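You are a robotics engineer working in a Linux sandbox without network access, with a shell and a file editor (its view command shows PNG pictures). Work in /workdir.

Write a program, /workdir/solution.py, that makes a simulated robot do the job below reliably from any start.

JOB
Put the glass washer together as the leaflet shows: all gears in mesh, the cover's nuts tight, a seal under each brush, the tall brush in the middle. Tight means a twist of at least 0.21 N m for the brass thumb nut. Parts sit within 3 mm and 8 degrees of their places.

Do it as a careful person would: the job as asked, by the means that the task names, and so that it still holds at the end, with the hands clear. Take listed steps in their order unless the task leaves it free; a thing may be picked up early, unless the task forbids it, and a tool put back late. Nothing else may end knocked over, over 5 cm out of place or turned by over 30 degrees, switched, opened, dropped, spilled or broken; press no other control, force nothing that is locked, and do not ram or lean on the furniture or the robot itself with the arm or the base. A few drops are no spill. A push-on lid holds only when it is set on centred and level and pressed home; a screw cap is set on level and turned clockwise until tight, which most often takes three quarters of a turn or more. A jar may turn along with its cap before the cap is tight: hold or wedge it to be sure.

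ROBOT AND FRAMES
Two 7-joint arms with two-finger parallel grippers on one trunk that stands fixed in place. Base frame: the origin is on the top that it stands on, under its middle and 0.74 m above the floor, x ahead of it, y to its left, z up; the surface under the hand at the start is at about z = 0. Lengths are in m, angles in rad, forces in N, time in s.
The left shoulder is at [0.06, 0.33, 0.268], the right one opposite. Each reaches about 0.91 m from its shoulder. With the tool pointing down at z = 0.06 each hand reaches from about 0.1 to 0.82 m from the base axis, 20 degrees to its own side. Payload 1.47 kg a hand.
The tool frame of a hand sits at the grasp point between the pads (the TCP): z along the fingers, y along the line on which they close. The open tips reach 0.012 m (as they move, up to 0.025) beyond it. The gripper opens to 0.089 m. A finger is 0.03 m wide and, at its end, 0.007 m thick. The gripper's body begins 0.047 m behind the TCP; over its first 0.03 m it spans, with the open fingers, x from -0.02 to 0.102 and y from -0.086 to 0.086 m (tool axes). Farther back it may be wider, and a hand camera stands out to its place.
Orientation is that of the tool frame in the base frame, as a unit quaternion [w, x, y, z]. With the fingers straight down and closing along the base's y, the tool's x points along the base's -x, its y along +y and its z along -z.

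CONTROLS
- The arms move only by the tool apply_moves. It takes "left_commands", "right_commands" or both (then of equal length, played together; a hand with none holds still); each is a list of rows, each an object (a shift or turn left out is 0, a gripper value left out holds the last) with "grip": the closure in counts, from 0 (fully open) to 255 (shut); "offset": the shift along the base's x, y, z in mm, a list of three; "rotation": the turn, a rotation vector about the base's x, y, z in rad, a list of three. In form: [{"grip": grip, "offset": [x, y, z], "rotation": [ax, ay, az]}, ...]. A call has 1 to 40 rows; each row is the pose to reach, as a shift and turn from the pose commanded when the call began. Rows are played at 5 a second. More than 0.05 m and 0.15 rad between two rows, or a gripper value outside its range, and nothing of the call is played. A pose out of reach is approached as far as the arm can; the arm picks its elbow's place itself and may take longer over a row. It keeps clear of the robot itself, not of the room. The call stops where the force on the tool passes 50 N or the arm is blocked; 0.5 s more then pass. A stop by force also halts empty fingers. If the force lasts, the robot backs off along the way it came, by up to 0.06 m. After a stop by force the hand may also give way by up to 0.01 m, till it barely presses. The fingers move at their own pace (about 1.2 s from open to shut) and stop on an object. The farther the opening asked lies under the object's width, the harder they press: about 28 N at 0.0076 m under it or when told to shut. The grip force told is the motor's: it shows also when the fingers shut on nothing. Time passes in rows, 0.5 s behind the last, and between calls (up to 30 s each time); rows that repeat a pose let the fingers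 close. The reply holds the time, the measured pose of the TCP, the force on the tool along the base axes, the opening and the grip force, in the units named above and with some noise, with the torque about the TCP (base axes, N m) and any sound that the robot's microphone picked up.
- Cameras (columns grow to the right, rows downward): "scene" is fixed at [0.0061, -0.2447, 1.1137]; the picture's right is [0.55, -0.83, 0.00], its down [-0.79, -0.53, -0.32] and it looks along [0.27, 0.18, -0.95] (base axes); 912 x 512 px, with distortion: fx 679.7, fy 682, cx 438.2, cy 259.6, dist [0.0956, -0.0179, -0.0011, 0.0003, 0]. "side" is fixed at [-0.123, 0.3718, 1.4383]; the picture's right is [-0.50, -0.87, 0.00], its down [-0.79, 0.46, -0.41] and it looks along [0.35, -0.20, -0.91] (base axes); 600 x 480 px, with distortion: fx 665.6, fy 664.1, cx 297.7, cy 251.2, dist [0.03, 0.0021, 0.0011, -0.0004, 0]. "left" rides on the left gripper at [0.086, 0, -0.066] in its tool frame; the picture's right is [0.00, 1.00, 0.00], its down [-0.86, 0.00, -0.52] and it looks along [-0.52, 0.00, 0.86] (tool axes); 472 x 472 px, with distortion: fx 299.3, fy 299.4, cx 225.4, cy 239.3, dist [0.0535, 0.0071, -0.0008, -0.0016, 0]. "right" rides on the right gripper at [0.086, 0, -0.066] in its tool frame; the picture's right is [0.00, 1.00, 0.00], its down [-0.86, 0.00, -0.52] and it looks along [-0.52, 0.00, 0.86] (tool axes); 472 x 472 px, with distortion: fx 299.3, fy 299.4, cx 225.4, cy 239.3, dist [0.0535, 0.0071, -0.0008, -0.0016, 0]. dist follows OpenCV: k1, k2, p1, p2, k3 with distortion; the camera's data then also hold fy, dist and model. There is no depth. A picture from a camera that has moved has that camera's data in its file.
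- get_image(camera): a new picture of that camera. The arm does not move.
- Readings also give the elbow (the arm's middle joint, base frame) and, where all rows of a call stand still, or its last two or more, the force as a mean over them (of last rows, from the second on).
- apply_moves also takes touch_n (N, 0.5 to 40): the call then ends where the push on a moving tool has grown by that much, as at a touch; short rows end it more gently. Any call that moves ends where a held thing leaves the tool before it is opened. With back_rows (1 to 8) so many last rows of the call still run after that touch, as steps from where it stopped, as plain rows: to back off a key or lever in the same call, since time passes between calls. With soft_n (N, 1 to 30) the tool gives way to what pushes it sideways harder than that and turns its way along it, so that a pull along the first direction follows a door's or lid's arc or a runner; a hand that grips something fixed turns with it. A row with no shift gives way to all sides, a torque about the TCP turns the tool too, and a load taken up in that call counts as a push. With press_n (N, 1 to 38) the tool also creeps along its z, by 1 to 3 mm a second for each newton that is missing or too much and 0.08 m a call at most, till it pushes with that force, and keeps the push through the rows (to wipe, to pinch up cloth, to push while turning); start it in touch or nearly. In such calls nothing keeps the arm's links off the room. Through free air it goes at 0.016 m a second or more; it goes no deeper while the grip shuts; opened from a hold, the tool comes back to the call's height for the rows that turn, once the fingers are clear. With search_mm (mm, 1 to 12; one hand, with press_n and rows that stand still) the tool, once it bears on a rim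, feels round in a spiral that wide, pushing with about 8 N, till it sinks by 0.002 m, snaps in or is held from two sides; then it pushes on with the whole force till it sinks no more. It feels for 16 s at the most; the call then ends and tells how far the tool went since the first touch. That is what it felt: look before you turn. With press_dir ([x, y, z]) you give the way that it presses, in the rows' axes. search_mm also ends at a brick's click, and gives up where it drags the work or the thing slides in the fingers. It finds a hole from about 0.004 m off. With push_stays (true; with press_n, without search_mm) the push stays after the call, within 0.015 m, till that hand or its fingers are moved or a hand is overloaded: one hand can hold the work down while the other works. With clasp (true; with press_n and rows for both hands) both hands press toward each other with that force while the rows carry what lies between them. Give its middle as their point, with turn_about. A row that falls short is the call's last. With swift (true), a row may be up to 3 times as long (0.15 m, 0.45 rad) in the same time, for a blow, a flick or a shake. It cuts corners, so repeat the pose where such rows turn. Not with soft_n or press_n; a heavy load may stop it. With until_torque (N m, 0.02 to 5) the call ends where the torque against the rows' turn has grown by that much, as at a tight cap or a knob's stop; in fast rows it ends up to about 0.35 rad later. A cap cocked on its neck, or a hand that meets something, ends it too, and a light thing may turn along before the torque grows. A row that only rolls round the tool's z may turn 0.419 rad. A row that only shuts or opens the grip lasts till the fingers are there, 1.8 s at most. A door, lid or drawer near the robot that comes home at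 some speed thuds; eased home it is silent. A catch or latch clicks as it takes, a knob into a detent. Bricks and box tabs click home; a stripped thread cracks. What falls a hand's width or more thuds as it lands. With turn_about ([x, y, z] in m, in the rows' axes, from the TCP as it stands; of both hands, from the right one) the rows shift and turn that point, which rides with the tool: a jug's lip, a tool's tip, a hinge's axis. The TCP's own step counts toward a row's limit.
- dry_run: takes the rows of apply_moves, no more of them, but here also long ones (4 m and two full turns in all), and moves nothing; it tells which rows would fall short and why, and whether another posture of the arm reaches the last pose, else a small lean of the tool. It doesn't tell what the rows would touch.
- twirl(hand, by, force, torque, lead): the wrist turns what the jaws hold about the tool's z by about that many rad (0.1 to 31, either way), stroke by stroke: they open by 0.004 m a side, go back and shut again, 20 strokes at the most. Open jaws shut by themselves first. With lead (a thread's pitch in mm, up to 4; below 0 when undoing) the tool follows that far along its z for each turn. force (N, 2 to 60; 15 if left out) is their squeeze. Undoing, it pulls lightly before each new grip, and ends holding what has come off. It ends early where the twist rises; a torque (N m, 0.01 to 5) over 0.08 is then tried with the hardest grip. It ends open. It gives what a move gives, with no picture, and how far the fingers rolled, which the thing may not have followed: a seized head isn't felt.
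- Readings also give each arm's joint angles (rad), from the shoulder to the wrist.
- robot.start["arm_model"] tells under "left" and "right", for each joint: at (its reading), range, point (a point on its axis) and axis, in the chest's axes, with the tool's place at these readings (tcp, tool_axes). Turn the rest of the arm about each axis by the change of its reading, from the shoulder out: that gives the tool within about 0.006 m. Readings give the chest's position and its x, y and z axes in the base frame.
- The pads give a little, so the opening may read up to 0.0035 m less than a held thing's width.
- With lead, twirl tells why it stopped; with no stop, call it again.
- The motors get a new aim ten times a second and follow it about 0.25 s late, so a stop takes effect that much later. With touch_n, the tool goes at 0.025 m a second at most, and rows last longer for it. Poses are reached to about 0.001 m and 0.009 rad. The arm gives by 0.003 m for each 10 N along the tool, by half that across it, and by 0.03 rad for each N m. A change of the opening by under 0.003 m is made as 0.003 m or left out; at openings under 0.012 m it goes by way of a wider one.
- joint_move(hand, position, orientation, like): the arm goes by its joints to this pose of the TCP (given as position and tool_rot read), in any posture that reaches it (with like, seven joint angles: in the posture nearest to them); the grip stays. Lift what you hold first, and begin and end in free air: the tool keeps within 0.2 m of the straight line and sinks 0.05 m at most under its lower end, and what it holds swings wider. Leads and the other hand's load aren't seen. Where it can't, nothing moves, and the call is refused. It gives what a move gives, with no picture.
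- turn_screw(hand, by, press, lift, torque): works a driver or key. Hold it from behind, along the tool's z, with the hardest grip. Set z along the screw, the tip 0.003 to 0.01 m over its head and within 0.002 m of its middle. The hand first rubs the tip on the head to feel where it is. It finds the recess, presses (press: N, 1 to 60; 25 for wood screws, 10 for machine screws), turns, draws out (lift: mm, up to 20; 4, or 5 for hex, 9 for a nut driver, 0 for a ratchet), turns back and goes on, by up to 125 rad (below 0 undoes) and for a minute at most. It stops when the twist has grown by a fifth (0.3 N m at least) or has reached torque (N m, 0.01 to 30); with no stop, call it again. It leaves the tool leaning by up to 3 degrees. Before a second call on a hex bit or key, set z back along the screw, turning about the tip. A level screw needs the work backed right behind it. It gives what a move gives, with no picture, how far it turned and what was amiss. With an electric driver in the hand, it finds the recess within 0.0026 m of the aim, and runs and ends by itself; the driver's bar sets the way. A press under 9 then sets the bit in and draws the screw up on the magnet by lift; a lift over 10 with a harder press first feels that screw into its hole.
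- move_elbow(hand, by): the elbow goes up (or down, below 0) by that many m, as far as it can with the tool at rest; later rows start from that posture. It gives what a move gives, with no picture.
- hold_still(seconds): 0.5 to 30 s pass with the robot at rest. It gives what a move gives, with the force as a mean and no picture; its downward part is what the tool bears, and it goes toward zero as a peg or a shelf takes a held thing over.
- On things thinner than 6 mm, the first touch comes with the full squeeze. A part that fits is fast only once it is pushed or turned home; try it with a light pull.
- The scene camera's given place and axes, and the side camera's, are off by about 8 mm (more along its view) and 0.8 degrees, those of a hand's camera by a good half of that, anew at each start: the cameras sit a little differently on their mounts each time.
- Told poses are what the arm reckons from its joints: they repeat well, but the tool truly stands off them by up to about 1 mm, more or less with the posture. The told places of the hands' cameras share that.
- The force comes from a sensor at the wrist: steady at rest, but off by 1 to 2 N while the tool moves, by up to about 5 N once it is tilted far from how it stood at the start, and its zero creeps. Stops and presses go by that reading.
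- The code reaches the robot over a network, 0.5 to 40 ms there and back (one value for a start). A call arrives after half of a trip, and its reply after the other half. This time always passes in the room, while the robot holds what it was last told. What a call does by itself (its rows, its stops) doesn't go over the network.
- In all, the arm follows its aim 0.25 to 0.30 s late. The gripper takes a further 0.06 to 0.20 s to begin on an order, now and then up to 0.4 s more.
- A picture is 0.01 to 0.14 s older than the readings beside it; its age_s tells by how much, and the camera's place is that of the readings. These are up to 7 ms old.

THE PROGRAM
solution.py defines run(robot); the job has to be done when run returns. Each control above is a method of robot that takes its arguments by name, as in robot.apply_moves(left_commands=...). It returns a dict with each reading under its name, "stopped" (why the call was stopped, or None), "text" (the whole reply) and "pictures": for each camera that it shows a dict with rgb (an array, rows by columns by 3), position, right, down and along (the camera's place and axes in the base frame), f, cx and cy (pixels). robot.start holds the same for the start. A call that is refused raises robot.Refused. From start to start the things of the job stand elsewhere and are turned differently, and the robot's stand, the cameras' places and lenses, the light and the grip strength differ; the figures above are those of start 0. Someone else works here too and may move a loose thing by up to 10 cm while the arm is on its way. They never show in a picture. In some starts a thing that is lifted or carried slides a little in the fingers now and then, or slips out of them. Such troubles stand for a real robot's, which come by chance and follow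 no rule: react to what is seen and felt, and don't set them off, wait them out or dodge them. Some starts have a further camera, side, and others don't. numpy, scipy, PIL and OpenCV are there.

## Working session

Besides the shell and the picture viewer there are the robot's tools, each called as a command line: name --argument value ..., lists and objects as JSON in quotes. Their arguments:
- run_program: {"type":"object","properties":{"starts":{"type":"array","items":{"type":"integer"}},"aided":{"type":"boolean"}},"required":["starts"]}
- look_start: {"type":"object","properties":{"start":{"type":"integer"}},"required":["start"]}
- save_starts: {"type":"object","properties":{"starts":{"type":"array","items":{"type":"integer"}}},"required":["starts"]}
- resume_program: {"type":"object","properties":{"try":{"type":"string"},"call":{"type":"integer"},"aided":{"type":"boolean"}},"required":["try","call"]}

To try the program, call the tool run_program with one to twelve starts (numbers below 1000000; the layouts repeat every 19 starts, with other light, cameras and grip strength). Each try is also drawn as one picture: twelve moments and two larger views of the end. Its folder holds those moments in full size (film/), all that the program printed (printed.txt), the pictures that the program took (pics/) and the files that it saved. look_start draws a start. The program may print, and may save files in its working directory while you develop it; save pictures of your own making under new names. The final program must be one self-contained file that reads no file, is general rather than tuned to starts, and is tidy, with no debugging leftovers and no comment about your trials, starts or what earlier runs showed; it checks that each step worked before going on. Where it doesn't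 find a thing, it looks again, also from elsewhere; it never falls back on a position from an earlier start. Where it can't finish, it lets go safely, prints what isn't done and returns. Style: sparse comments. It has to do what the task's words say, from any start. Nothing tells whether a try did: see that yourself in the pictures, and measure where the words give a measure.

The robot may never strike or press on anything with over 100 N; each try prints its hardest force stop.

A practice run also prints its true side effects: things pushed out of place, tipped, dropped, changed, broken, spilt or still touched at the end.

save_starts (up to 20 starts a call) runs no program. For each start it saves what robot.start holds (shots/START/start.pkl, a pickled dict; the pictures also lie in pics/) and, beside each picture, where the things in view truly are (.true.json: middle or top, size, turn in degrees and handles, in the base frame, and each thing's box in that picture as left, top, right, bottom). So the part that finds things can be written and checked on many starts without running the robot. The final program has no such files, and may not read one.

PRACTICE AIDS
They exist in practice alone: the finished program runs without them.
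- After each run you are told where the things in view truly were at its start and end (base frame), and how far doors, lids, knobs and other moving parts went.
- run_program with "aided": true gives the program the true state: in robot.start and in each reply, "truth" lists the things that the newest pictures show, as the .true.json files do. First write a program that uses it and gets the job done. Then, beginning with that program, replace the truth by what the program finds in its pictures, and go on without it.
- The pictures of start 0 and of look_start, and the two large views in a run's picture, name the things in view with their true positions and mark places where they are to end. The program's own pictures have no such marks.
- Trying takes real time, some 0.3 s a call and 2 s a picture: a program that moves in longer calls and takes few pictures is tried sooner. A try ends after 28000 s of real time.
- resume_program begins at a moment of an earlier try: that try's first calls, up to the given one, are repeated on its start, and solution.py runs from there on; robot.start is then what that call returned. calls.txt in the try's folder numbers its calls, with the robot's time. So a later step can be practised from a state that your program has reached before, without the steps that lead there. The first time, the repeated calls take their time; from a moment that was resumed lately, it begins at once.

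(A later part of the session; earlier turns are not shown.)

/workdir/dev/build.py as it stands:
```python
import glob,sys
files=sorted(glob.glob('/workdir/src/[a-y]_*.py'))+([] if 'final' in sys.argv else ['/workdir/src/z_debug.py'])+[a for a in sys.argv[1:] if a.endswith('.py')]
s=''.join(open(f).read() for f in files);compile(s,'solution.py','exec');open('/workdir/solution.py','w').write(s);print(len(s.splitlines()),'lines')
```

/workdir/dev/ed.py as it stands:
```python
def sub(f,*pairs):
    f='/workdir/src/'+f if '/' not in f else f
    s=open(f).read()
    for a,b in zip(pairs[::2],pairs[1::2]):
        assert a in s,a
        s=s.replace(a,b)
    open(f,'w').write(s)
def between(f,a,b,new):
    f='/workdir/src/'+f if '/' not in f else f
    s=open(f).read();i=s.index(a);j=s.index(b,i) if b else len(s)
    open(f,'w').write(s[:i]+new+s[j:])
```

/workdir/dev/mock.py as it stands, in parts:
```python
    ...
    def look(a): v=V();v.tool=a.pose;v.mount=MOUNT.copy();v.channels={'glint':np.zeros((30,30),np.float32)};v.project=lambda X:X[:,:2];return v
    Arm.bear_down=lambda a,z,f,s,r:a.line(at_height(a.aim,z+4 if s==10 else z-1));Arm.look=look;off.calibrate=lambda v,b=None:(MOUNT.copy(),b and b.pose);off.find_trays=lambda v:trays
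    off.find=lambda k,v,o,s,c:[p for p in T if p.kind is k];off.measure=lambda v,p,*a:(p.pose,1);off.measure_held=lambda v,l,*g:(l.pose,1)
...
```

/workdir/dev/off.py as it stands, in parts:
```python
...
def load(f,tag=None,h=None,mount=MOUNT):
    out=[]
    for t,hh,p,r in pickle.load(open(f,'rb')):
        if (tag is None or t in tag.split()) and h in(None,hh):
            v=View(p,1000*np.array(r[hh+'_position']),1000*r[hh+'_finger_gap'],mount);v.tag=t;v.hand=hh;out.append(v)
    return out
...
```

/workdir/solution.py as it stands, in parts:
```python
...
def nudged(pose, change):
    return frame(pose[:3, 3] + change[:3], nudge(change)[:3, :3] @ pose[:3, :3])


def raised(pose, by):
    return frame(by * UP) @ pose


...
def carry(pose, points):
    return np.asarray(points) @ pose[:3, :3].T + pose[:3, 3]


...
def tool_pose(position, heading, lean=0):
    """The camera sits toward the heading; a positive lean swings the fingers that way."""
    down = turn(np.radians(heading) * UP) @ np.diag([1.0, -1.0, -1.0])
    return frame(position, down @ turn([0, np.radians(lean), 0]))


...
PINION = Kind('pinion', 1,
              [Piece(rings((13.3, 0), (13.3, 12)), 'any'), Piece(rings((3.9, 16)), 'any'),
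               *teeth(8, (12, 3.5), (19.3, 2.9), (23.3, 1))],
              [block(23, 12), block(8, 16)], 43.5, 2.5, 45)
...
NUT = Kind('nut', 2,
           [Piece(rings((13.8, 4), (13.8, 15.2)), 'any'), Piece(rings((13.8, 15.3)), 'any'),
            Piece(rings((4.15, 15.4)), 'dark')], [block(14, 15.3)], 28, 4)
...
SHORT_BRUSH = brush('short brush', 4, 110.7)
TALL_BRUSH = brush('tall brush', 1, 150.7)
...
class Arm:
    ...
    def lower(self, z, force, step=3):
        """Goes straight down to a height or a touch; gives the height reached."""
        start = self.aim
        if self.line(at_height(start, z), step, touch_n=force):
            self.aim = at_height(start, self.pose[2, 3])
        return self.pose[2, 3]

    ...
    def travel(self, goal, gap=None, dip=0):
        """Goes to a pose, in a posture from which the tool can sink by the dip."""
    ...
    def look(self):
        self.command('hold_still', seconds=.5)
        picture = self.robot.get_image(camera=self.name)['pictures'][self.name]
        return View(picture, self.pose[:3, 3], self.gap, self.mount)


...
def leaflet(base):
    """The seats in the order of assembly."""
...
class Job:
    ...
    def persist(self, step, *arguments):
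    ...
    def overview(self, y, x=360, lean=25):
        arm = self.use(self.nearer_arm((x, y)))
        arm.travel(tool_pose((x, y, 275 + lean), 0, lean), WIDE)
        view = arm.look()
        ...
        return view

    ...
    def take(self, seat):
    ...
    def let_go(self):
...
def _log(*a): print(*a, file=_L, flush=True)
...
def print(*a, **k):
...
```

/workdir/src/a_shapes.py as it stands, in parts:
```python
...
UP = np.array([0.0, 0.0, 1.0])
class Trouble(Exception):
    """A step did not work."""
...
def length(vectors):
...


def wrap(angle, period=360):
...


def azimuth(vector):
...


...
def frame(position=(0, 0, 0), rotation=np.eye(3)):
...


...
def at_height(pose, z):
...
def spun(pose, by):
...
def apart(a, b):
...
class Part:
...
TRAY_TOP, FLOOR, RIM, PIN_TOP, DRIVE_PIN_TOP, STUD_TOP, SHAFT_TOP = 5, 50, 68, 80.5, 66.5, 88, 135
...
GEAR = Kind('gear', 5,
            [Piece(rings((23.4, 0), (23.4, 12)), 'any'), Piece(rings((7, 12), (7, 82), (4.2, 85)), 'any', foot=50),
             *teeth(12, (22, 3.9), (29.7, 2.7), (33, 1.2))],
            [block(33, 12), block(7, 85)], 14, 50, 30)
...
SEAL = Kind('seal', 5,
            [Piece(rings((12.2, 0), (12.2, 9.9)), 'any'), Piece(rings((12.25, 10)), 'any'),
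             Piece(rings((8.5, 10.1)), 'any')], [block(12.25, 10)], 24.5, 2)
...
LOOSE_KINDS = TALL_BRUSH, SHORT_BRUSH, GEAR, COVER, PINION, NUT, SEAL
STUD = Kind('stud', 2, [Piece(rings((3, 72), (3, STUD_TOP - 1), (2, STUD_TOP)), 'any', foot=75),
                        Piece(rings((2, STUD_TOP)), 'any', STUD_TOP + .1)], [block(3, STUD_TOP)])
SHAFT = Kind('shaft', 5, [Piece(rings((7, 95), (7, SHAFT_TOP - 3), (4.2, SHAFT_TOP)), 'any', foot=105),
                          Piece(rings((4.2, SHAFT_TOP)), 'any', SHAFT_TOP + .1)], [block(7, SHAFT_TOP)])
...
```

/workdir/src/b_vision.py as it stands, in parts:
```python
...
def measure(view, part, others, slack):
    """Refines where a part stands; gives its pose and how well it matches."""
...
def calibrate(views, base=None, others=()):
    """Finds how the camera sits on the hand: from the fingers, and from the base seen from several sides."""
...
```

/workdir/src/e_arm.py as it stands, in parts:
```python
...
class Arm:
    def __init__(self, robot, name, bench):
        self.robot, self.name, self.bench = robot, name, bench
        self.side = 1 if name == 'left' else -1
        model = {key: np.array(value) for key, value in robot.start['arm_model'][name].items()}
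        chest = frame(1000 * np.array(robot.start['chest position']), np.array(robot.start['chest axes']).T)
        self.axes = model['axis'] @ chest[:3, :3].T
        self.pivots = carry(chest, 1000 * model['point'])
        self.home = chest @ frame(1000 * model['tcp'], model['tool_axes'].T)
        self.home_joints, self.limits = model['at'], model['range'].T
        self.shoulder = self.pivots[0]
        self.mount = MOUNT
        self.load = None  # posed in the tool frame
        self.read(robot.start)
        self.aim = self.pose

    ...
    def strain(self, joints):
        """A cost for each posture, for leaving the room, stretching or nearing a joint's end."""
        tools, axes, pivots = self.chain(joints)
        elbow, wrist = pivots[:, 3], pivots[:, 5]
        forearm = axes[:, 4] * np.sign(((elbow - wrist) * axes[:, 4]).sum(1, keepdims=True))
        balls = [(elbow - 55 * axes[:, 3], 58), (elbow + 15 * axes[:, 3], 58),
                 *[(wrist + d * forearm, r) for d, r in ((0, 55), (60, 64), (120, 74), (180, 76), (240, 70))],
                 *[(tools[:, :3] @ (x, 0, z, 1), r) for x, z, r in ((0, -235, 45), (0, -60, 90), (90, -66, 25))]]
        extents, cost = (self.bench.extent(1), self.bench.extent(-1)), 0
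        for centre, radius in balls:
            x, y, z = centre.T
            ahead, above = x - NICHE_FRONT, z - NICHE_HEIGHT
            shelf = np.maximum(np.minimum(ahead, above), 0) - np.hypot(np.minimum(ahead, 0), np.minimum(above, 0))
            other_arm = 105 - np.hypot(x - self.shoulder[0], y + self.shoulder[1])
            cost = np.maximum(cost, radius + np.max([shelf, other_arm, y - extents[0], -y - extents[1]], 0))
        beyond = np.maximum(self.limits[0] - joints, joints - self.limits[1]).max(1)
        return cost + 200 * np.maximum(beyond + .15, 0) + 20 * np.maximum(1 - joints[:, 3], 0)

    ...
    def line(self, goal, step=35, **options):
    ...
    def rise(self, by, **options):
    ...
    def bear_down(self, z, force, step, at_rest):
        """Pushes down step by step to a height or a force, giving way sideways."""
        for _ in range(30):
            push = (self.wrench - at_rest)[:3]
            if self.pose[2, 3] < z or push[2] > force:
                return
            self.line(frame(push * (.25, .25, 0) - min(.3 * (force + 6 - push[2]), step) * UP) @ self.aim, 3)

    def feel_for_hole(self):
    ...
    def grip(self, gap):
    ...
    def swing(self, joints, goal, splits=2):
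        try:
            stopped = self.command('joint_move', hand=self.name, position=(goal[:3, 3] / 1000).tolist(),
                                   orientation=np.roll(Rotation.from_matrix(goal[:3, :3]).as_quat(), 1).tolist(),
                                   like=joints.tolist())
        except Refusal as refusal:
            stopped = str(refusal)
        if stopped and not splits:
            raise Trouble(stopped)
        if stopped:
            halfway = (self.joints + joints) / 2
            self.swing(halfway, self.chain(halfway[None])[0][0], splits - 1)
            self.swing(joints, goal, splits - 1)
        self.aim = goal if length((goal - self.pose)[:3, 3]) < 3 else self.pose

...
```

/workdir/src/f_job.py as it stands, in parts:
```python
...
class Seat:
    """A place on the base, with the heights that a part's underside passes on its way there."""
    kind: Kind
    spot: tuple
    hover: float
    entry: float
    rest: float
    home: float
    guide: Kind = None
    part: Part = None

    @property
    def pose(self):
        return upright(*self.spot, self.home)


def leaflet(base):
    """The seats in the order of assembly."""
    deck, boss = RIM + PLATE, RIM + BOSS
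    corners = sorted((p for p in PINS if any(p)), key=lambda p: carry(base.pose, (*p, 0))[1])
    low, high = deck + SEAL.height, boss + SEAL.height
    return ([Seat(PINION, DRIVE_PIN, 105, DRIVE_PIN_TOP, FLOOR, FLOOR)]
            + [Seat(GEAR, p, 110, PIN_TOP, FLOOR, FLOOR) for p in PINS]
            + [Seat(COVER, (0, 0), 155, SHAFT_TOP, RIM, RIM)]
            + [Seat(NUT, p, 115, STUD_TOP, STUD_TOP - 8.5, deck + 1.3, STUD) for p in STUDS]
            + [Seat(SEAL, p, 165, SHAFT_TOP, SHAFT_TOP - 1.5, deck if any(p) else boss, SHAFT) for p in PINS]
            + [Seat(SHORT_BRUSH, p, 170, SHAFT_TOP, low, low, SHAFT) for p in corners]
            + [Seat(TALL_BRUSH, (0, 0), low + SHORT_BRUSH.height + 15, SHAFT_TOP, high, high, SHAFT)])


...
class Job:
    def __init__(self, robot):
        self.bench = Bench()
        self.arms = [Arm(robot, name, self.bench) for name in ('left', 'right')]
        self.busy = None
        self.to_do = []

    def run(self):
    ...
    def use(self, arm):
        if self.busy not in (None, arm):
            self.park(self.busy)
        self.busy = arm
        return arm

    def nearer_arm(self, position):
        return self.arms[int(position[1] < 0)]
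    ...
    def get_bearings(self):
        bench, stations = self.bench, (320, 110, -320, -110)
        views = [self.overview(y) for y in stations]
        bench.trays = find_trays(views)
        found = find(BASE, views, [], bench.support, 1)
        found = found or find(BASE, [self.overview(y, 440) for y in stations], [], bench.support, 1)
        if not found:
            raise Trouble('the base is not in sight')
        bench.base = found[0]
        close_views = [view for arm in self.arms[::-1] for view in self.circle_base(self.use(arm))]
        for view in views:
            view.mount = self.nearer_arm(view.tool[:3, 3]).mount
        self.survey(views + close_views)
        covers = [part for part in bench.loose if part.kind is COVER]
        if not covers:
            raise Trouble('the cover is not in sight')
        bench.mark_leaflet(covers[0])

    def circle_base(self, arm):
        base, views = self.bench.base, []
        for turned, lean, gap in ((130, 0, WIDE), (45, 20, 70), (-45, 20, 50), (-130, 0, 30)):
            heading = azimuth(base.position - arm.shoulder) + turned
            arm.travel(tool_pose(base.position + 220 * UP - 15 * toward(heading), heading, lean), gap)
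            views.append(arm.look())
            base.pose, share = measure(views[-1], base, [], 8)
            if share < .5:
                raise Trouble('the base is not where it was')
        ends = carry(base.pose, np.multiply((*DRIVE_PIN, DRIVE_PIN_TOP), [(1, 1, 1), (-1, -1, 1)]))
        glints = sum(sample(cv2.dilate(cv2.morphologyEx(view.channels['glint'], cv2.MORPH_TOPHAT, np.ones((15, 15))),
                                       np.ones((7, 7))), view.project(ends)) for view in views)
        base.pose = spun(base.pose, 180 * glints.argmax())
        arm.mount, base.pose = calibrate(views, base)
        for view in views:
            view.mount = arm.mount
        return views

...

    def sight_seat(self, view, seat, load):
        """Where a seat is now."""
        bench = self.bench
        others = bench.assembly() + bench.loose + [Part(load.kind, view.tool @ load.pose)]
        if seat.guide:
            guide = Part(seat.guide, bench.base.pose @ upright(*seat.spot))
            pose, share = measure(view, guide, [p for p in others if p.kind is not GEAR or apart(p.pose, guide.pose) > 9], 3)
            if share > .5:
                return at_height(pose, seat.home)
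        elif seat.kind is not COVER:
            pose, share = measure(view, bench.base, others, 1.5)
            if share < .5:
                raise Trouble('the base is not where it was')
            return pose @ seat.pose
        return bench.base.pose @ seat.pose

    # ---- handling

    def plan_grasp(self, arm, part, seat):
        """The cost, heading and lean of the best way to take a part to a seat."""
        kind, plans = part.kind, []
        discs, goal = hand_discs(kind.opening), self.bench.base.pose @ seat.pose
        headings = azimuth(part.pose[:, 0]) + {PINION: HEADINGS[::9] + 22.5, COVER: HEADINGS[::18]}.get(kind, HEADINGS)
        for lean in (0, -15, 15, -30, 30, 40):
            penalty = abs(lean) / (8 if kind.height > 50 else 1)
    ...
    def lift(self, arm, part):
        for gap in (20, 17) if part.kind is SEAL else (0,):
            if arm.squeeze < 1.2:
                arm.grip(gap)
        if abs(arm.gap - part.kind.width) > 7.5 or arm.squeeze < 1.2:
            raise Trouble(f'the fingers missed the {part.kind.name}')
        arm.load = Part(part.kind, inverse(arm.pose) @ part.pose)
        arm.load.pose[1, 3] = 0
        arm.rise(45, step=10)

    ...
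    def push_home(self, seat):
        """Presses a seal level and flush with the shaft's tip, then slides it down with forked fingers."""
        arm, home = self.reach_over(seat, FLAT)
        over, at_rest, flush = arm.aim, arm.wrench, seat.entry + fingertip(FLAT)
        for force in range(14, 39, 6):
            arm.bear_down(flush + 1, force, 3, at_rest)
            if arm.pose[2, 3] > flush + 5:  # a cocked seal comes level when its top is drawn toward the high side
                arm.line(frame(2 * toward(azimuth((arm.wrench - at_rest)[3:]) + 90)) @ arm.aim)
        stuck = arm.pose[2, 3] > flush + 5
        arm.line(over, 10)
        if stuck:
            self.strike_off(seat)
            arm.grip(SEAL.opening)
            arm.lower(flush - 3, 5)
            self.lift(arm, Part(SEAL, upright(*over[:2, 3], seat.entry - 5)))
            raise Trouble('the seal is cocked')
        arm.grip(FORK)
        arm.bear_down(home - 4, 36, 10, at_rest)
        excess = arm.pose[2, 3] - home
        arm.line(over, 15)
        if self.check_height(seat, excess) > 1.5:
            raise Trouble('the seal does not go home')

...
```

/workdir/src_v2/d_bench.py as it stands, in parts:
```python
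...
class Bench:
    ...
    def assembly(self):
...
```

```bash
cd /workdir; cp -r src src_v3; cd dev; cat > /tmp/e.py <<'E'
from ed import *
sub('f_job.py',
"SHAFT_TOP, SHAFT_TOP - 1.5, deck","SHAFT_TOP, SHAFT_TOP - 3.5, deck",
"deck + 1.3, STUD)","deck + 1.3)",
"deck if any(p) else boss, SHAFT)","deck if any(p) else boss)",
"low, low, SHAFT)","low, low)",
"high, high, SHAFT)","high, high)",
"    guide: Kind = None\n","",
"""        self.busy = None
""","""        self.busy = None
        self.base_poses = {}  # as each arm reckons it
""",
"""        self.busy = arm
""","""        self.busy = arm
        if arm in self.base_poses:
            self.bench.base.pose = self.base_poses[arm]
""",
"""        bench.base = found[0]
        close_views = [view for arm in self.arms[::-1] for view in self.circle_base(self.use(arm))]
""","""        bench.base, self.base_poses = found[0], {}
        close_views = [view for arm in self.arms[::-1] for view in self.circle_base(self.use(arm))]
        skew = wrap(sum(arm.side * azimuth(pose[:, 0]) for arm, pose in self.base_poses.items()))
        if abs(skew) > 2 or apart(*self.base_poses.values()) > 6:
            raise Trouble('the two cameras disagree about the base')
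        self.base_poses = {arm: spun(pose, -arm.side * skew / 2) for arm, pose in self.base_poses.items()}
""",
"""        arm.mount, base.pose = calibrate(views, base)
""","""        arm.mount, base.pose = calibrate(views, base)
        self.base_poses[arm] = base.pose
""",
"""        for gap in (20, 17) if part.kind is SEAL else (0,):
            if arm.squeeze < 1.2:
                arm.grip(gap)
""","""        for gap in (20, 21, 18, 21, 18) if part.kind is SEAL else (0,):
            if part.kind is SEAL and arm.gap < 19:
                arm.grip(SEAL.opening)
            if arm.squeeze < 1.2:
                arm.grip(gap)
""",
"arm.rise(45, step=10)","arm.rise(70, step=12)",
"""        arm.bear_down(home - 4, 36, 10, at_rest)
""","""        arm.bear_down(home + 1, 36, 10, at_rest)
        arm.bear_down(home - 4, 18, 3, at_rest)
""")
between('f_job.py',"    def sight_seat","    # ---- handling",'''    def sight_seat(self, view, seat, load):
        """Where a seat is; a shaft has some play in the cover."""
        bench, place = self.bench, self.bench.base.pose @ seat.pose
        if seat.kind is not SEAL:
            return place
        others = [part for part in bench.assembly() + bench.loose if part.kind is not GEAR or apart(part.pose, place) > 9]
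        pose, share = measure(view, Part(SHAFT, at_height(place, 0)), others + [Part(SEAL, view.tool @ load.pose)], 2)
        return at_height(pose, seat.home) if share > .5 and apart(pose, place) < 2.2 else place

''')
between('a_shapes.py',"STUD = Kind","SHAFT = Kind","")
sub('e_arm.py',
"""        self.load = None  # posed in the tool frame
""","""        self.load = None  # posed in the tool frame
        self.barred = []  # postures that the arm did not get to
""",
"""            other_arm = 105 - np.hypot(x - self.shoulder[0], y + self.shoulder[1])
            cost = np.maximum(cost, radius + np.max([shelf, other_arm, y - extents[0], -y - extents[1]], 0))
""","""            robot = np.maximum(105 - np.hypot(x - self.shoulder[0], y + self.shoulder[1]), 65 - np.hypot(x, y))
            cost = np.maximum(cost, radius + np.max([shelf, robot, y - extents[0], -y - extents[1]], 0))
        for posture in self.barred:
            cost = cost + 25 * np.maximum(1 - length((joints - posture)[:, :6]) / .6, 0)
""",
"""        if stopped and not splits:
""","""        if stopped and not splits:
            self.barred.append(joints)
""",
"""            self.line(frame(push * (.25, .25, 0) - min(.3 * (force + 6 - push[2]), step) * UP) @ self.aim, 3)
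""","""            sink = min(.3 * (force + 6 - push[2]), step, self.pose[2, 3] - z + 1.5)
            self.line(frame(push * (.25, .25, 0) - sink * UP) @ self.aim, 3)
""")
E
cp /tmp/e.py _e.py; python _e.py; rm _e.py; cat > e <<'E'
#!/bin/bash
cd /workdir/dev; f=_e$$.py; (echo "from ed import *"; cat) > $f; python $f; rm $f
E
chmod +x e; sed -i 's/z+4 if s==10 else z-1/z+4 if f==18 else z-1/' mock.py; export OMP_NUM_THREADS=1 OPENBLAS_NUM_THREADS=1; (python mock.py 0 1 2 3 4 5 6 7 8 > /tmp/m1 2>&1 & python mock.py 9 10 11 12 13 14 15 16 17 18 > /tmp/m2 2>&1; wait); cat /tmp/m1 /tmp/m2 | sed 's/array//g; s/st130..-130//g' | cut -c1-420
```

```text
0 20s [501. 537.] 663 610 (8, 'r', '-', ([ 430., -305.,  215.]), ([ 0.6, -0.4, -0.5,  2.4, -0.2,  1.1, -2.4]))  rNU(460,-321)h-125/0:12  rSE(388,-402)h53/15:18
1 23s [629. 559.] 649 603 (25, 'r', '-', ([ 376., -269.,  215.]), ([ 0.6, -0.5, -0.4,  2.5, -0.2,  1.1, -2.3]))  rNU(469,-288)h-50/0:12  rSE(387,-158)h-44/0:10 rSE(408,-377)h65/15:18
2 22s [490. 555.] 622 603 (19, 'r', '-', ([ 394., -243.,  215.]), ([ 0.7, -0.4, -0.4,  2.5, -0.2,  1.1, -2.3])) st100..-130 rNU(477,-300)h-120/0:12  rSE(412,-387)h58/15:18
3 23s [512. 493.] 746 503 (4, 'r', 'nut', ([ 518., -139.,  170.]), ([ 0.7,  0.2, -0.3,  2. ,  0.1,  1. , -0.6]))  rNU(522,-194)h-50/0:14  rSE(460,-281)h59/15:18 rTA(528,-266)h30/40:14
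4 19s [490. 557.] 593 663 (0, 'r', 'cover', ([ 379., -108.,  212.]), ([ 0.6, -0. , -0. ,  2.1, -0. ,  1.4, -0. ]))  rNU(407,-374)h-125/0:13  rSE(336,-456)h59/15:19
5 18s [501. 602.] 530 702 (2, 'r', 'tall brush', ([278., -71., 252.]), ([ 0.9, -1. ,  0. ,  3. , -0.1,  0.4,  0.2]))  rNU(501,-381)h-50/0:11  rSE(416,-253)h-38/0:10 rSE(442,-471)h61/15:18 rTA(510,-452)h0/40:11
6 20s [545. 490.] 783 490 (11, 'l', '-', ([330., 245., 215.]), ([ 0.6, -0.7, -0.3,  2.6, -0.2,  1.2, -2.3]))  rNU(466,-169)h-55/0:13  rSE(397,-252)h60/15:21
7 24s [490. 539.] 691 557 (49, 'r', '-', ([ 430., -330.,  215.]), ([ 0.9, -0.5, -0.8,  2.4, -0.4,  1.1, -2.4])) !27v  rNU(514,-257)h-55/0:12 st130..0 rSE(448,-343)h57/15:18
8 20s [490. 532.] 643 613 (20, 'r', '-', ([ 345., -187.,  215.]), ([ 0.7, -0.5, -0.2,  2.6, -0.1,  1.1, -2.1]))  rNU(490,-309)h-120/0:12  rSE(425,-395)h58/15:18
9 21s [564. 499.] 734 495 (4, 'r', 'tall brush', ([331., -84., 361.]), ([ 0.4, -0.7,  0.2,  2.4,  0.4,  1.1, -0.6]))  rNU(466,-204)h-55/0:14 st0..-130 rSE(397,-288)h60/15:20
10 24s [538. 545.] 686 551 (5, 'r', 'nut', ([147.,  30., 189.]), ([ 1.3, -0.3,  0. ,  2.5,  0. ,  1. ,  0.1])) rPI(279,-326)h-23/0:18 st90..-130 rNU(419,-262)h-125/0:13  rSE(348,-344)h58/15:24
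11 24s [490. 556.] 690 599 (8, 'r', '-', ([ 430., -365.,  215.]), ([ 0.5, -0.4, -0.5,  2.4, -0.2,  1.1, -2.6]))  rNU(464,-305)h-55/0:11  rSE(392,-169)h-48/0:10 rSE(397,-389)h56/15:18
12 21s [512. 504.] 731 505 (3, 'r', 'tall brush', ([ 451., -292.,  370.]), ([-0.2, -0.5, -0. ,  2.3,  0.7,  1.2, -1.5]))  rNU(453,-216)h-55/0:14  rSE(382,-298)h59/15:22
13 20s [576. 502.] 751 507 (12, 'l', 'short brush', ([237., 464., 313.]), ([-1.2, -1. ,  0.3,  2.5,  0.3,  1.6,  0.1])) rPI(272,-279)h-20/0:16  rNU(408,-207)h-55/0:12  rSE(342,-293)h-22/0:27 !21v !17v
14 19s [542. 488.] 793 490 (2, 'r', '-', ([425., -81., 244.]), ([ 0.6, -0.1, -0. ,  2.1,  0. ,  1.1,  1.2]))  rNU(419,-168)h-55/0:13  rSE(350,-31)h-50/0:11 rSE(349,-251)h-25/0:26
15 24s [528. 593.] 640 601 (24, 'r', 'seal', ([130.,  12., 170.]), ([ 1.1, -0.3,  0.2,  2.6,  0.1,  0.9,  2.2])) rPI(290,-371)h71/0:17  rNU(425,-296)h65/-15:23 !23v st70..-130 rSE(360,-383)h63/15:19
16 20s [497. 548.] 534 706 (25, 'r', '-', ([ 330., -266.,  215.]), ([ 0.5, -0.7, -0.2,  2.7, -0.1,  1.2, -2.4]))  rNU(469,-418)h-55/0:13  rSE(399,-501)h54/15:18
17 19s [490. 553.] 638 606 (28, 'r', '-', ([ 370., -278.,  215.]), ([ 0.6, -0.6, -0.4,  2.6, -0.2,  1.1, -2.4]))  rNU(469,-318)h-55/0:13  rSE(399,-401)h59/15:18
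18 21s [490. 497.] 790 503 (2, 'r', 'gear', ([373., 102., 259.]), ([ 0.9,  0.2,  0. ,  1.7,  0. ,  1.2, -0.1]))  rNU(492,-205)h-55/0:11  rSE(426,-290)h62/15:18
```

```bash
cd /workdir; cat > dev/xd.py <<'E'

def _run(robot):
    job = Job(robot); dice = np.random.default_rng(int(1e4 * robot.start['left_position'][0]))
    for step, arm in product((job.duck, job.park), job.arms): job.persist(step, arm)
    job.persist(job.get_bearings)
    seats = {s.kind: s for s in leaflet(job.bench.base)}; job.to_do = list(seats.values())
    arm = job.use(job.arms[1]); b = job.bench.base.pose
    s = 1 if b[1, 1] > 0 else -1
    arm.travel(tool_pose(carry(b, (0, s * 62, 125)), wrap(azimuth(b[:, 0]), 180)), 0, 45)
    arm.lower(82, 5); a = arm.aim
    arm.line(frame(s * 30 * b[:3, 1]) @ a, 3, touch_n=35); _log('  PUSH', (arm.pose - a)[:3, 3]); arm.line(a); arm.rise(50)
    for kind, forced in [(k, 0) for k in (SEAL, SEAL, SEAL, NUT, NUT, PINION, GEAR, GEAR, GEAR, SHORT_BRUSH, SHORT_BRUSH, SHORT_BRUSH, TALL_BRUSH)] + [(GEAR, 1), (SHORT_BRUSH, 1)]:
        try:
            arm = job.take(seats[kind])
            if forced:
                arm.line(nudged(raised(arm.aim, -45), np.r_[0, 0, 0, arm.aim[:3, 1] * (1000 if kind is GEAR else 500) * (1 if arm.aim[2, 0] <= .05 else -1)]))
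            else: arm.rise(-dice.uniform(10, 45))
            arm.load = None
            arm.grip(kind.width + 12); arm.rise(40); arm.look()
        except Trouble as t:
            print(t); job.busy.load = None; job.let_go()
    for y, x, lean in [(y, x, lean) for y in (-400, -250, -100, 100, 250, 400) for x, lean in ((290, 0), (360, 25))]:
        try: job.overview(y, x, lean)
        except Trouble as t: print(t)
E
python dev/build.py dev/xd.py; tail -3 solution.py
```

```text
1455 lines
    for y, x, lean in [(y, x, lean) for y in (-400, -250, -100, 100, 250, 400) for x, lean in ((290, 0), (360, 25))]:
        try: job.overview(y, x, lean)
        except Trouble as t: print(t)
```

run_program --starts '[57,66,52,67,68]'

```text
start 57: the program ran to its end; ended at 370 s after 294 calls; force stops 0; side effects: none; picture: runs/020_start57/film.png
truly, at the start (base frame, m): glass washer base middle [0.28, 0.054, 0.044], turned 173.0 degrees; gear cover middle [0.386, 0.338, 0.016], turned -85.0 degrees; orange drive pinion middle [0.319, -0.383, 0.013], turned -92.0 degrees; white brush gear middle [0.234, -0.194, 0.048], turned -92.0 degrees; shaft seal middle [0.394, -0.182, 0.01], turned -92.0 degrees; short brush middle [0.219, 0.416, 0.06], turned -85.0 degrees; white brush gear middle [0.232, -0.287, 0.048], turned -92.0 degrees; shaft seal middle [0.393, -0.237, 0.01], turned -92.0 degrees; short brush middle [0.227, 0.324, 0.06], turned -85.0 degrees; white brush gear middle [0.229, -0.38, 0.048], turned -92.0 degrees; shaft seal middle [0.392, -0.292, 0.01], turned -92.0 degrees; short brush middle [0.235, 0.233, 0.06], turned -85.0 degrees; white brush gear middle [0.324, -0.197, 0.048], turned -92.0 degrees; shaft seal middle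 [0.39, -0.347, 0.01], turned -92.0 degrees; short brush middle [0.464, -0.194, 0.06], turned -92.0 degrees; white brush gear middle [0.322, -0.29, 0.048], turned -92.0 degrees
truly, at the end (base frame, m): glass washer base middle [0.282, 0.066, 0.044], turned 173.0 degrees; gear cover middle [0.386, 0.338, 0.016], turned -85.0 degrees; orange drive pinion middle [0.319, -0.383, 0.013], turned -93.0 degrees; white brush gear middle [0.234, -0.194, 0.048], turned -92.0 degrees; shaft seal middle [0.394, -0.182, 0.01], turned -92.0 degrees; short brush middle [0.198, 0.445, 0.031], turned -82.0 degrees; white brush gear middle [0.232, -0.29, 0.048], turned -98.0 degrees; shaft seal middle [0.393, -0.237, 0.01], turned -92.0 degrees; short brush middle [0.227, 0.325, 0.06], turned -82.0 degrees; white brush gear middle [0.229, -0.38, 0.048], turned -91.0 degrees; shaft seal middle [0.391, -0.292, 0.01], turned -93.0 degrees; short brush middle [0.235, 0.233, 0.06], turned -80.0 degrees; white brush gear middle [0.346, -0.183, 0.048], turned -96.0 degrees; shaft seal middle [0.39, -0.347, 0.01], turned -92.0 degrees; short brush middle [0.464, -0.194, 0.06], turned -80.0 degrees; white brush gear middle [0.322, -0.29, 0.048], turned -92.0 degrees
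sim 370 s, real 533 s, cpu 31 s

start 66: the program crashed; ended at 306 s after 227 calls; force stops 0; side effects: none; picture: runs/020_start66/film.png
truly, at the start (base frame, m): glass washer base middle [0.274, 0.153, 0.044], turned 177.0 degrees; gear cover middle [0.415, 0.419, 0.016], turned -90.0 degrees; orange drive pinion middle [0.327, -0.272, 0.013], turned -89.0 degrees; white brush gear middle [0.235, -0.087, 0.048], turned -89.0 degrees; shaft seal middle [0.395, -0.068, 0.01], turned -89.0 degrees; short brush middle [0.114, 0.445, 0.055], turned -137.0 degrees; white brush gear middle [0.236, -0.18, 0.048], turned -89.0 degrees; shaft seal middle [0.395, -0.123, 0.01], turned -89.0 degrees; short brush middle [0.255, 0.419, 0.06], turned -90.0 degrees; white brush gear middle [0.227, -0.385, 0.043], turned -106.0 degrees; shaft seal middle [0.396, -0.178, 0.01], turned -89.0 degrees; short brush middle [0.255, 0.327, 0.06], turned -90.0 degrees; white brush gear middle [0.325, -0.086, 0.048], turned -89.0 degrees; shaft seal middle [0.397, -0.233, 0.01], turned -89.0 degrees; short brush middle [0.465, -0.078, 0.06], turned -89.0 degrees; white brush gear middle [0.326, -0.179, 0.048], turned -89.0 degrees
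truly, at the end (base frame, m): glass washer base middle [0.274, 0.158, 0.044], turned 177.0 degrees; gear cover middle [0.415, 0.419, 0.016], turned -90.0 degrees; orange drive pinion middle [0.327, -0.272, 0.013], turned -93.0 degrees; white brush gear middle [0.237, -0.086, 0.048], turned -84.0 degrees; shaft seal middle [0.395, -0.068, 0.01], turned -89.0 degrees; short brush middle [0.114, 0.445, 0.055], turned -137.0 degrees; white brush gear middle [0.236, -0.181, 0.048], turned -89.0 degrees; shaft seal middle [0.395, -0.123, 0.01], turned -87.0 degrees; short brush middle [0.256, 0.419, 0.06], turned -90.0 degrees; white brush gear middle [0.224, -0.389, 0.043], turned -109.0 degrees; shaft seal middle [0.396, -0.178, 0.01], turned -83.0 degrees; short brush middle [0.255, 0.327, 0.06], turned -85.0 degrees; white brush gear middle [0.325, -0.086, 0.048], turned -89.0 degrees; shaft seal middle [0.397, -0.234, 0.01], turned -91.0 degrees; short brush middle [0.464, -0.077, 0.06], turned -95.0 degrees; white brush gear middle [0.344, -0.204, 0.048], turned -90.0 degrees
in _run
    arm.line(nudged(raised(arm.aim, -45), np.r_[0, 0, 0, arm.aim[:3, 1] * (1000 if kind is GEAR else 500) * (1 if arm.aim[2, 0] <= .05 else -1)]))
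    ~~~~~~~~^^^^^^^^^^^^^^^^^^^^^^^^^^^^^^^^^^^^^^^^^^^^^^^^^^^^^^^^^^^^^^^^^^^^^^^^^^^^^^^^^^^^^^^^^^^^^^^^^^^^^^^^^^^^^^^^^^^^^^^^^^^^^^^^^^^^^^
  File "solution.py", line 840, in line
    return self.follow([nudged(self.aim, np.r_[shift, 1000 * swing] * k / count) for k in range(1, count + 1)],
           ~~~~~~~~~~~^^^^^^^^^^^^^^^^^^^^^^^^^^^^^^^^^^^^^^^^^^^^^^^^^^^^^^^^^^^^^^^^^^^^^^^^^^^^^^^^^^^^^^^^^
                       **options)
                       ^^^^^^^^^^
  File "solution.py", line 828, in follow
    stopped = self.command('apply_moves', **{f'{self.name}_commands': rows}, **options)
  File "solution.py", line 817, in command
    raise Trouble(stopped)
<run_path>.Trouble: stopped in row 2 (right hand): the arm was blocked (forearm on something outside); the commanded pose is now the measured one

During handling of the above exception, another exception occurred:

Traceback (most recent call last):
  File "solution.py", line 1429, in run
    try: _run(robot)
         ~~~~^^^^^^^
  File "solution.py", line 1452, in _run
    print(t); job.busy.load = None; job.let_go()
                                    ~~~~~~~~~~^^
  File "solution.py", line 1366, in let_go
    arm.rise(np.clip(210 - arm.aim[2, 3], 15, 110), step=20)
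    ~~~~~~~~^^^^^^^^^^^^^^^^^^^^^^^^^^^^^^^^^^^^^^^^^^^^^^^^
  File "solution.py", line 844, in rise
    self.line(raised(self.aim, by), **options)
    ~~~~~~~~~^^^^^^^^^^^^^^^^^^^^^^^^^^^^^^^^^
  File "solution.py", line 840, in line
    return self.follow([nudged(self.aim, np.r_[shift, 1000 * swing] * k / count) for k in range(1, count + 1)],
           ~~~~~~~~~~~^^^^^^^^^^^^^^^^^^^^^^^^^^^^^^^^^^^^^^^^^^^^^^^^^^^^^^^^^^^^^^^^^^^^^^^^^^^^^^^^^^^^^^^^^
  File "solution.py", line 828, in follow
    stopped = self.command('apply_moves', **{f'{self.name}_commands': rows}, **options)
  File "solution.py", line 817, in command
    raise Trouble(stopped)
<run_path>.Trouble: stopped in row 3 (right hand): the arm was blocked (forearm on something outside); the commanded pose is now the measured one

start 52: the program crashed; ended at 323 s after 243 calls; force stops 0; side effects: none; picture: runs/020_start52/film.png
truly, at the start (base frame, m): glass washer base middle [0.293, 0.147, 0.044], turned -91.0 degrees; gear cover middle [0.366, 0.478, 0.016], turned -90.0 degrees; orange drive pinion middle [0.28, -0.234, 0.013], turned -90.0 degrees; white brush gear middle [0.19, -0.048, 0.048], turned -90.0 degrees; shaft seal middle [0.35, -0.031, 0.01], turned -90.0 degrees; white brush gear middle [0.19, -0.141, 0.048], turned -90.0 degrees; shaft seal middle [0.35, -0.086, 0.01], turned -90.0 degrees; short brush middle [0.206, 0.478, 0.06], turned -90.0 degrees; white brush gear middle [0.19, -0.234, 0.048], turned -90.0 degrees; shaft seal middle [0.35, -0.141, 0.01], turned -90.0 degrees; short brush middle [0.206, 0.386, 0.06], turned -90.0 degrees; white brush gear middle [0.28, -0.048, 0.048], turned -90.0 degrees; shaft seal middle [0.35, -0.196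, 0.01], turned -90.0 degrees; short brush middle [0.42, -0.041, 0.06], turned -90.0 degrees; white brush gear middle [0.28, -0.141, 0.048], turned -90.0 degrees; shaft seal middle [0.35, -0.251, 0.01], turned -90.0 degrees
truly, at the end (base frame, m): glass washer base middle [0.283, 0.146, 0.044], turned -91.0 degrees; gear cover middle [0.366, 0.478, 0.016], turned -90.0 degrees; orange drive pinion middle [0.28, -0.236, 0.013], turned -91.0 degrees; white brush gear middle [0.192, -0.047, 0.048], turned -84.0 degrees; shaft seal middle [0.35, -0.031, 0.01], turned -90.0 degrees; short brush middle [0.023, 0.454, 0.055], turned -100.0 degrees; white brush gear middle [0.19, -0.141, 0.048], turned -94.0 degrees; shaft seal middle [0.349, -0.086, 0.01], turned -84.0 degrees; short brush middle [0.206, 0.478, 0.06], turned -90.0 degrees; white brush gear middle [0.19, -0.235, 0.048], turned -96.0 degrees; shaft seal middle [0.35, -0.14, 0.01], turned -84.0 degrees; short brush middle [0.206, 0.385, 0.06], turned -95.0 degrees; white brush gear middle [0.28, -0.048, 0.048], turned -90.0 degrees; shaft seal middle [0.35, -0.196, 0.01], turned -93.0 degrees; short brush middle [0.42, -0.041, 0.06], turned -83.0 degrees; white brush gear middle [0.28, -0.141, 0.048], turned -96.0 degrees
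File "solution.py", line 1447, in _run
    arm.line(nudged(raised(arm.aim, -45), np.r_[0, 0, 0, arm.aim[:3, 1] * (1000 if kind is GEAR else 500) * (1 if arm.aim[2, 0] <= .05 else -1)]))
    ~~~~~~~~^^^^^^^^^^^^^^^^^^^^^^^^^^^^^^^^^^^^^^^^^^^^^^^^^^^^^^^^^^^^^^^^^^^^^^^^^^^^^^^^^^^^^^^^^^^^^^^^^^^^^^^^^^^^^^^^^^^^^^^^^^^^^^^^^^^^^^
  File "solution.py", line 840, in line
    return self.follow([nudged(self.aim, np.r_[shift, 1000 * swing] * k / count) for k in range(1, count + 1)],
           ~~~~~~~~~~~^^^^^^^^^^^^^^^^^^^^^^^^^^^^^^^^^^^^^^^^^^^^^^^^^^^^^^^^^^^^^^^^^^^^^^^^^^^^^^^^^^^^^^^^^
                       **options)
                       ^^^^^^^^^^
  File "solution.py", line 828, in follow
    stopped = self.command('apply_moves', **{f'{self.name}_commands': rows}, **options)
  File "solution.py", line 817, in command
    raise Trouble(stopped)
<run_path>.Trouble: stopped in row 2 (right hand): the arm was blocked; the commanded pose is now the measured one

During handling of the above exception, another exception occurred:

Traceback (most recent call last):
  File "solution.py", line 1429, in run
    try: _run(robot)
         ~~~~^^^^^^^
  File "solution.py", line 1452, in _run
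    print(t); job.busy.load = None; job.let_go()
                                    ~~~~~~~~~~^^
  File "solution.py", line 1366, in let_go
    arm.rise(np.clip(210 - arm.aim[2, 3], 15, 110), step=20)
    ~~~~~~~~^^^^^^^^^^^^^^^^^^^^^^^^^^^^^^^^^^^^^^^^^^^^^^^^
  File "solution.py", line 844, in rise
    self.line(raised(self.aim, by), **options)
    ~~~~~~~~~^^^^^^^^^^^^^^^^^^^^^^^^^^^^^^^^^
  File "solution.py", line 840, in line
    return self.follow([nudged(self.aim, np.r_[shift, 1000 * swing] * k / count) for k in range(1, count + 1)],
           ~~~~~~~~~~~^^^^^^^^^^^^^^^^^^^^^^^^^^^^^^^^^^^^^^^^^^^^^^^^^^^^^^^^^^^^^^^^^^^^^^^^^^^^^^^^^^^^^^^^^
  File "solution.py", line 828, in follow
    stopped = self.command('apply_moves', **{f'{self.name}_commands': rows}, **options)
  File "solution.py", line 817, in command
    raise Trouble(stopped)
<run_path>.Trouble: stopped in row 3 (right hand): the arm was blocked (forearm on something outside); the commanded pose is now the measured one

start 67: the program crashed; ended at 307 s after 234 calls; force stops 0; side effects: pressed on wall passage with the arm or base; picture: runs/020_start67/film.png
truly, at the start (base frame, m): glass washer base middle [0.243, 0.067, 0.044], turned 21.0 degrees; gear cover middle [0.366, 0.371, 0.016], turned -90.0 degrees; orange drive pinion middle [0.279, -0.326, 0.013], turned -91.0 degrees; white brush gear middle [0.192, -0.139, 0.048], turned -91.0 degrees; shaft seal middle [0.352, -0.124, 0.01], turned -91.0 degrees; short brush middle [0.221, 0.499, 0.06], turned 98.0 degrees; white brush gear middle [0.19, -0.232, 0.048], turned -91.0 degrees; shaft seal middle [0.351, -0.179, 0.01], turned -91.0 degrees; short brush middle [0.206, 0.371, 0.06], turned -90.0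 degrees; white brush gear middle [0.189, -0.325, 0.048], turned -91.0 degrees; shaft seal middle [0.35, -0.234, 0.01], turned -91.0 degrees; short brush middle [0.206, 0.279, 0.06], turned -90.0 degrees; white brush gear middle [0.282, -0.14, 0.048], turned -91.0 degrees; shaft seal middle [0.35, -0.289, 0.01], turned -91.0 degrees; short brush middle [0.422, -0.135, 0.06], turned -91.0 degrees; white brush gear middle [0.28, -0.233, 0.048], turned -91.0 degrees
truly, at the end (base frame, m): glass washer base middle [0.24, 0.075, 0.044], turned 20.0 degrees; gear cover middle [0.366, 0.371, 0.016], turned -90.0 degrees; orange drive pinion middle [0.279, -0.326, 0.013], turned -91.0 degrees; white brush gear middle [0.192, -0.139, 0.048], turned -91.0 degrees; shaft seal middle [0.352, -0.124, 0.01], turned -91.0 degrees; short brush middle [0.221, 0.499, 0.06], turned 98.0 degrees; white brush gear middle [0.19, -0.232, 0.048], turned -96.0 degrees; shaft seal middle [0.351, -0.179, 0.01], turned -82.0 degrees; short brush middle [0.206, 0.371, 0.06], turned -99.0 degrees; white brush gear middle [0.189, -0.325, 0.048], turned -91.0 degrees; shaft seal middle [0.35, -0.234, 0.01], turned -81.0 degrees; short brush middle [0.207, 0.28, 0.06], turned -83.0 degrees; white brush gear middle [0.29, -0.13, 0.048], turned -95.0 degrees; shaft seal middle [0.349, -0.289, 0.01], turned -91.0 degrees; short brush middle [0.422, -0.135, 0.06], turned -84.0 degrees; white brush gear middle [0.28, -0.233, 0.048], turned -91.0 degrees
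in _run
    arm.line(nudged(raised(arm.aim, -45), np.r_[0, 0, 0, arm.aim[:3, 1] * (1000 if kind is GEAR else 500) * (1 if arm.aim[2, 0] <= .05 else -1)]))
    ~~~~~~~~^^^^^^^^^^^^^^^^^^^^^^^^^^^^^^^^^^^^^^^^^^^^^^^^^^^^^^^^^^^^^^^^^^^^^^^^^^^^^^^^^^^^^^^^^^^^^^^^^^^^^^^^^^^^^^^^^^^^^^^^^^^^^^^^^^^^^^
  File "solution.py", line 840, in line
    return self.follow([nudged(self.aim, np.r_[shift, 1000 * swing] * k / count) for k in range(1, count + 1)],
           ~~~~~~~~~~~^^^^^^^^^^^^^^^^^^^^^^^^^^^^^^^^^^^^^^^^^^^^^^^^^^^^^^^^^^^^^^^^^^^^^^^^^^^^^^^^^^^^^^^^^
                       **options)
                       ^^^^^^^^^^
  File "solution.py", line 828, in follow
    stopped = self.command('apply_moves', **{f'{self.name}_commands': rows}, **options)
  File "solution.py", line 817, in command
    raise Trouble(stopped)
<run_path>.Trouble: stopped in row 3 (right hand): the arm was blocked (forearm on something outside); the commanded pose is now the measured one

During handling of the above exception, another exception occurred:

Traceback (most recent call last):
  File "solution.py", line 1429, in run
    try: _run(robot)
         ~~~~^^^^^^^
  File "solution.py", line 1452, in _run
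    print(t); job.busy.load = None; job.let_go()
                                    ~~~~~~~~~~^^
  File "solution.py", line 1366, in let_go
    arm.rise(np.clip(210 - arm.aim[2, 3], 15, 110), step=20)
    ~~~~~~~~^^^^^^^^^^^^^^^^^^^^^^^^^^^^^^^^^^^^^^^^^^^^^^^^
  File "solution.py", line 844, in rise
    self.line(raised(self.aim, by), **options)
    ~~~~~~~~~^^^^^^^^^^^^^^^^^^^^^^^^^^^^^^^^^
  File "solution.py", line 840, in line
    return self.follow([nudged(self.aim, np.r_[shift, 1000 * swing] * k / count) for k in range(1, count + 1)],
           ~~~~~~~~~~~^^^^^^^^^^^^^^^^^^^^^^^^^^^^^^^^^^^^^^^^^^^^^^^^^^^^^^^^^^^^^^^^^^^^^^^^^^^^^^^^^^^^^^^^^
  File "solution.py", line 828, in follow
    stopped = self.command('apply_moves', **{f'{self.name}_commands': rows}, **options)
  File "solution.py", line 817, in command
    raise Trouble(stopped)
<run_path>.Trouble: stopped in row 4 (right hand): the arm was blocked (forearm on something outside); the commanded pose is now the measured one

start 68: the program crashed; ended at 313 s after 234 calls; force stops 0; side effects: pressed on wall passage with the arm or base; picture: runs/020_start68/film.png
truly, at the start (base frame, m): glass washer base middle [0.366, 0.013, 0.044], turned -90.0 degrees; gear cover middle [0.398, 0.358, 0.016], turned -81.0 degrees; orange drive pinion middle [0.327, -0.374, 0.013], turned -89.0 degrees; white brush gear middle [0.232, -0.191, 0.048], turned -89.0 degrees; shaft seal middle [0.392, -0.17, 0.01], turned -89.0 degrees; short brush middle [0.204, 0.399, 0.06], turned -157.0 degrees; white brush gear middle [0.235, -0.284, 0.048], turned -89.0 degrees; shaft seal middle [0.393, -0.225, 0.01], turned -89.0 degrees; short brush middle [0.24, 0.333, 0.06], turned -81.0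 degrees; white brush gear middle [0.221, -0.476, 0.043], turned 134.0 degrees; shaft seal middle [0.395, -0.28, 0.01], turned -89.0 degrees; short brush middle [0.254, 0.242, 0.06], turned -81.0 degrees; white brush gear middle [0.322, -0.188, 0.048], turned -89.0 degrees; shaft seal middle [0.396, -0.335, 0.01], turned -89.0 degrees; short brush middle [0.462, -0.178, 0.06], turned -89.0 degrees; white brush gear middle [0.325, -0.281, 0.048], turned -89.0 degrees
truly, at the end (base frame, m): glass washer base middle [0.376, 0.013, 0.044], turned -89.0 degrees; gear cover middle [0.398, 0.358, 0.016], turned -81.0 degrees; orange drive pinion middle [0.326, -0.374, 0.013], turned -88.0 degrees; white brush gear middle [0.253, -0.178, 0.051], turned -89.0 degrees; shaft seal middle [0.392, -0.17, 0.01], turned -89.0 degrees; short brush middle [0.204, 0.399, 0.06], turned -157.0 degrees; white brush gear middle [0.234, -0.284, 0.048], turned -89.0 degrees; shaft seal middle [0.392, -0.225, 0.01], turned -83.0 degrees; short brush middle [0.24, 0.334, 0.06], turned -77.0 degrees; white brush gear middle [0.225, -0.476, 0.043], turned 137.0 degrees; shaft seal middle [0.394, -0.28, 0.01], turned -89.0 degrees; short brush middle [0.254, 0.242, 0.06], turned -87.0 degrees; white brush gear middle [0.322, -0.188, 0.048], turned -89.0 degrees; shaft seal middle [0.396, -0.334, 0.01], turned -90.0 degrees; short brush middle [0.462, -0.179, 0.06], turned -95.0 degrees; white brush gear middle [0.326, -0.281, 0.048], turned -89.0 degrees
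in _run
    arm.line(nudged(raised(arm.aim, -45), np.r_[0, 0, 0, arm.aim[:3, 1] * (1000 if kind is GEAR else 500) * (1 if arm.aim[2, 0] <= .05 else -1)]))
    ~~~~~~~~^^^^^^^^^^^^^^^^^^^^^^^^^^^^^^^^^^^^^^^^^^^^^^^^^^^^^^^^^^^^^^^^^^^^^^^^^^^^^^^^^^^^^^^^^^^^^^^^^^^^^^^^^^^^^^^^^^^^^^^^^^^^^^^^^^^^^^
  File "solution.py", line 840, in line
    return self.follow([nudged(self.aim, np.r_[shift, 1000 * swing] * k / count) for k in range(1, count + 1)],
           ~~~~~~~~~~~^^^^^^^^^^^^^^^^^^^^^^^^^^^^^^^^^^^^^^^^^^^^^^^^^^^^^^^^^^^^^^^^^^^^^^^^^^^^^^^^^^^^^^^^^
                       **options)
                       ^^^^^^^^^^
  File "solution.py", line 828, in follow
    stopped = self.command('apply_moves', **{f'{self.name}_commands': rows}, **options)
  File "solution.py", line 817, in command
    raise Trouble(stopped)
<run_path>.Trouble: stopped in row 4 (right hand): the arm was blocked (forearm on something outside); the commanded pose is now the measured one

During handling of the above exception, another exception occurred:

Traceback (most recent call last):
  File "solution.py", line 1429, in run
    try: _run(robot)
         ~~~~^^^^^^^
  File "solution.py", line 1452, in _run
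    print(t); job.busy.load = None; job.let_go()
                                    ~~~~~~~~~~^^
  File "solution.py", line 1366, in let_go
    arm.rise(np.clip(210 - arm.aim[2, 3], 15, 110), step=20)
    ~~~~~~~~^^^^^^^^^^^^^^^^^^^^^^^^^^^^^^^^^^^^^^^^^^^^^^^^
  File "solution.py", line 844, in rise
    self.line(raised(self.aim, by), **options)
    ~~~~~~~~~^^^^^^^^^^^^^^^^^^^^^^^^^^^^^^^^^
  File "solution.py", line 840, in line
    return self.follow([nudged(self.aim, np.r_[shift, 1000 * swing] * k / count) for k in range(1, count + 1)],
           ~~~~~~~~~~~^^^^^^^^^^^^^^^^^^^^^^^^^^^^^^^^^^^^^^^^^^^^^^^^^^^^^^^^^^^^^^^^^^^^^^^^^^^^^^^^^^^^^^^^^
  File "solution.py", line 828, in follow
    stopped = self.command('apply_moves', **{f'{self.name}_commands': rows}, **options)
  File "solution.py", line 817, in command
    raise Trouble(stopped)
<run_path>.Trouble: stopped in row 3 (right hand): the arm was blocked (forearm on something outside); the commanded pose is now the measured one
```

```bash
cd /workdir; python dev/build.py; grep -h -B1 PUSH runs/020*/log.txt | grep -v PUSH | sed -E 's/ q \[.*//' | cut -c1-150; grep "not where\|PRINT the" runs/0[12]*/log.txt | cut -c1-110 | sort | uniq -c
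```

```text
1431 lines
57 101.7 (135) r  [214.6 147.7  83.8] h87.7/0.3 gap 0.0 g 22.6 F [18.  -1.   0.4] M 0.08
--
53 95.0 (113) r  [292.5 134.3  78.4] h-7.0/-0.2 gap 0.0 g 18.9 F [ -2.4 -21.3   5.3] M -0.01
--
53 96.0 (127) r  [277.8 224.7  81.1] h-3.1/-0.3 gap 0.0 g 22.2 F [-0.1 -0.3  0.1] M 0.01
--
57 100.2 (137) r  [218.2 140.7  80.1] h19.8/-0.5 gap 0.0 g 20.5 F [  7.3 -23.9   7.4] M 0.06
--
53 97.3 (120) r  [445.2  16.6  80.4] h-89.1/0.6 gap 0.0 g 22.7 F [-22.4  -1.1   5.4] M -0.16
      1 runs/012_start41/log.txt:PRINT Setback: the pinion is not where it was seen
      1 runs/013_start44/log.txt:PRINT Setback: the gear is not where it was seen
      2 runs/013_start52/log.txt:PRINT Setback: the short brush is not where it was seen
      1 runs/019_start58/log.txt:PRINT Setback: the nut is not where it was seen
      1 runs/019_start59/log.txt:PRINT Setback: the base is not where it was
      1 runs/019_start65/log.txt:PRINT Setback: the pinion is not where it was seen
      1 runs/019_start68/log.txt:PRINT Setback: the pinion is not where it was seen
      1 runs/020_start66/log.txt:PRINT the gear is not where it was seen
      1 runs/020_start67/log.txt:PRINT the right arm refused a move: it found no way there; nothing moved
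      1 runs/020_start68/log.txt:PRINT the short brush slipped out of the hand
```

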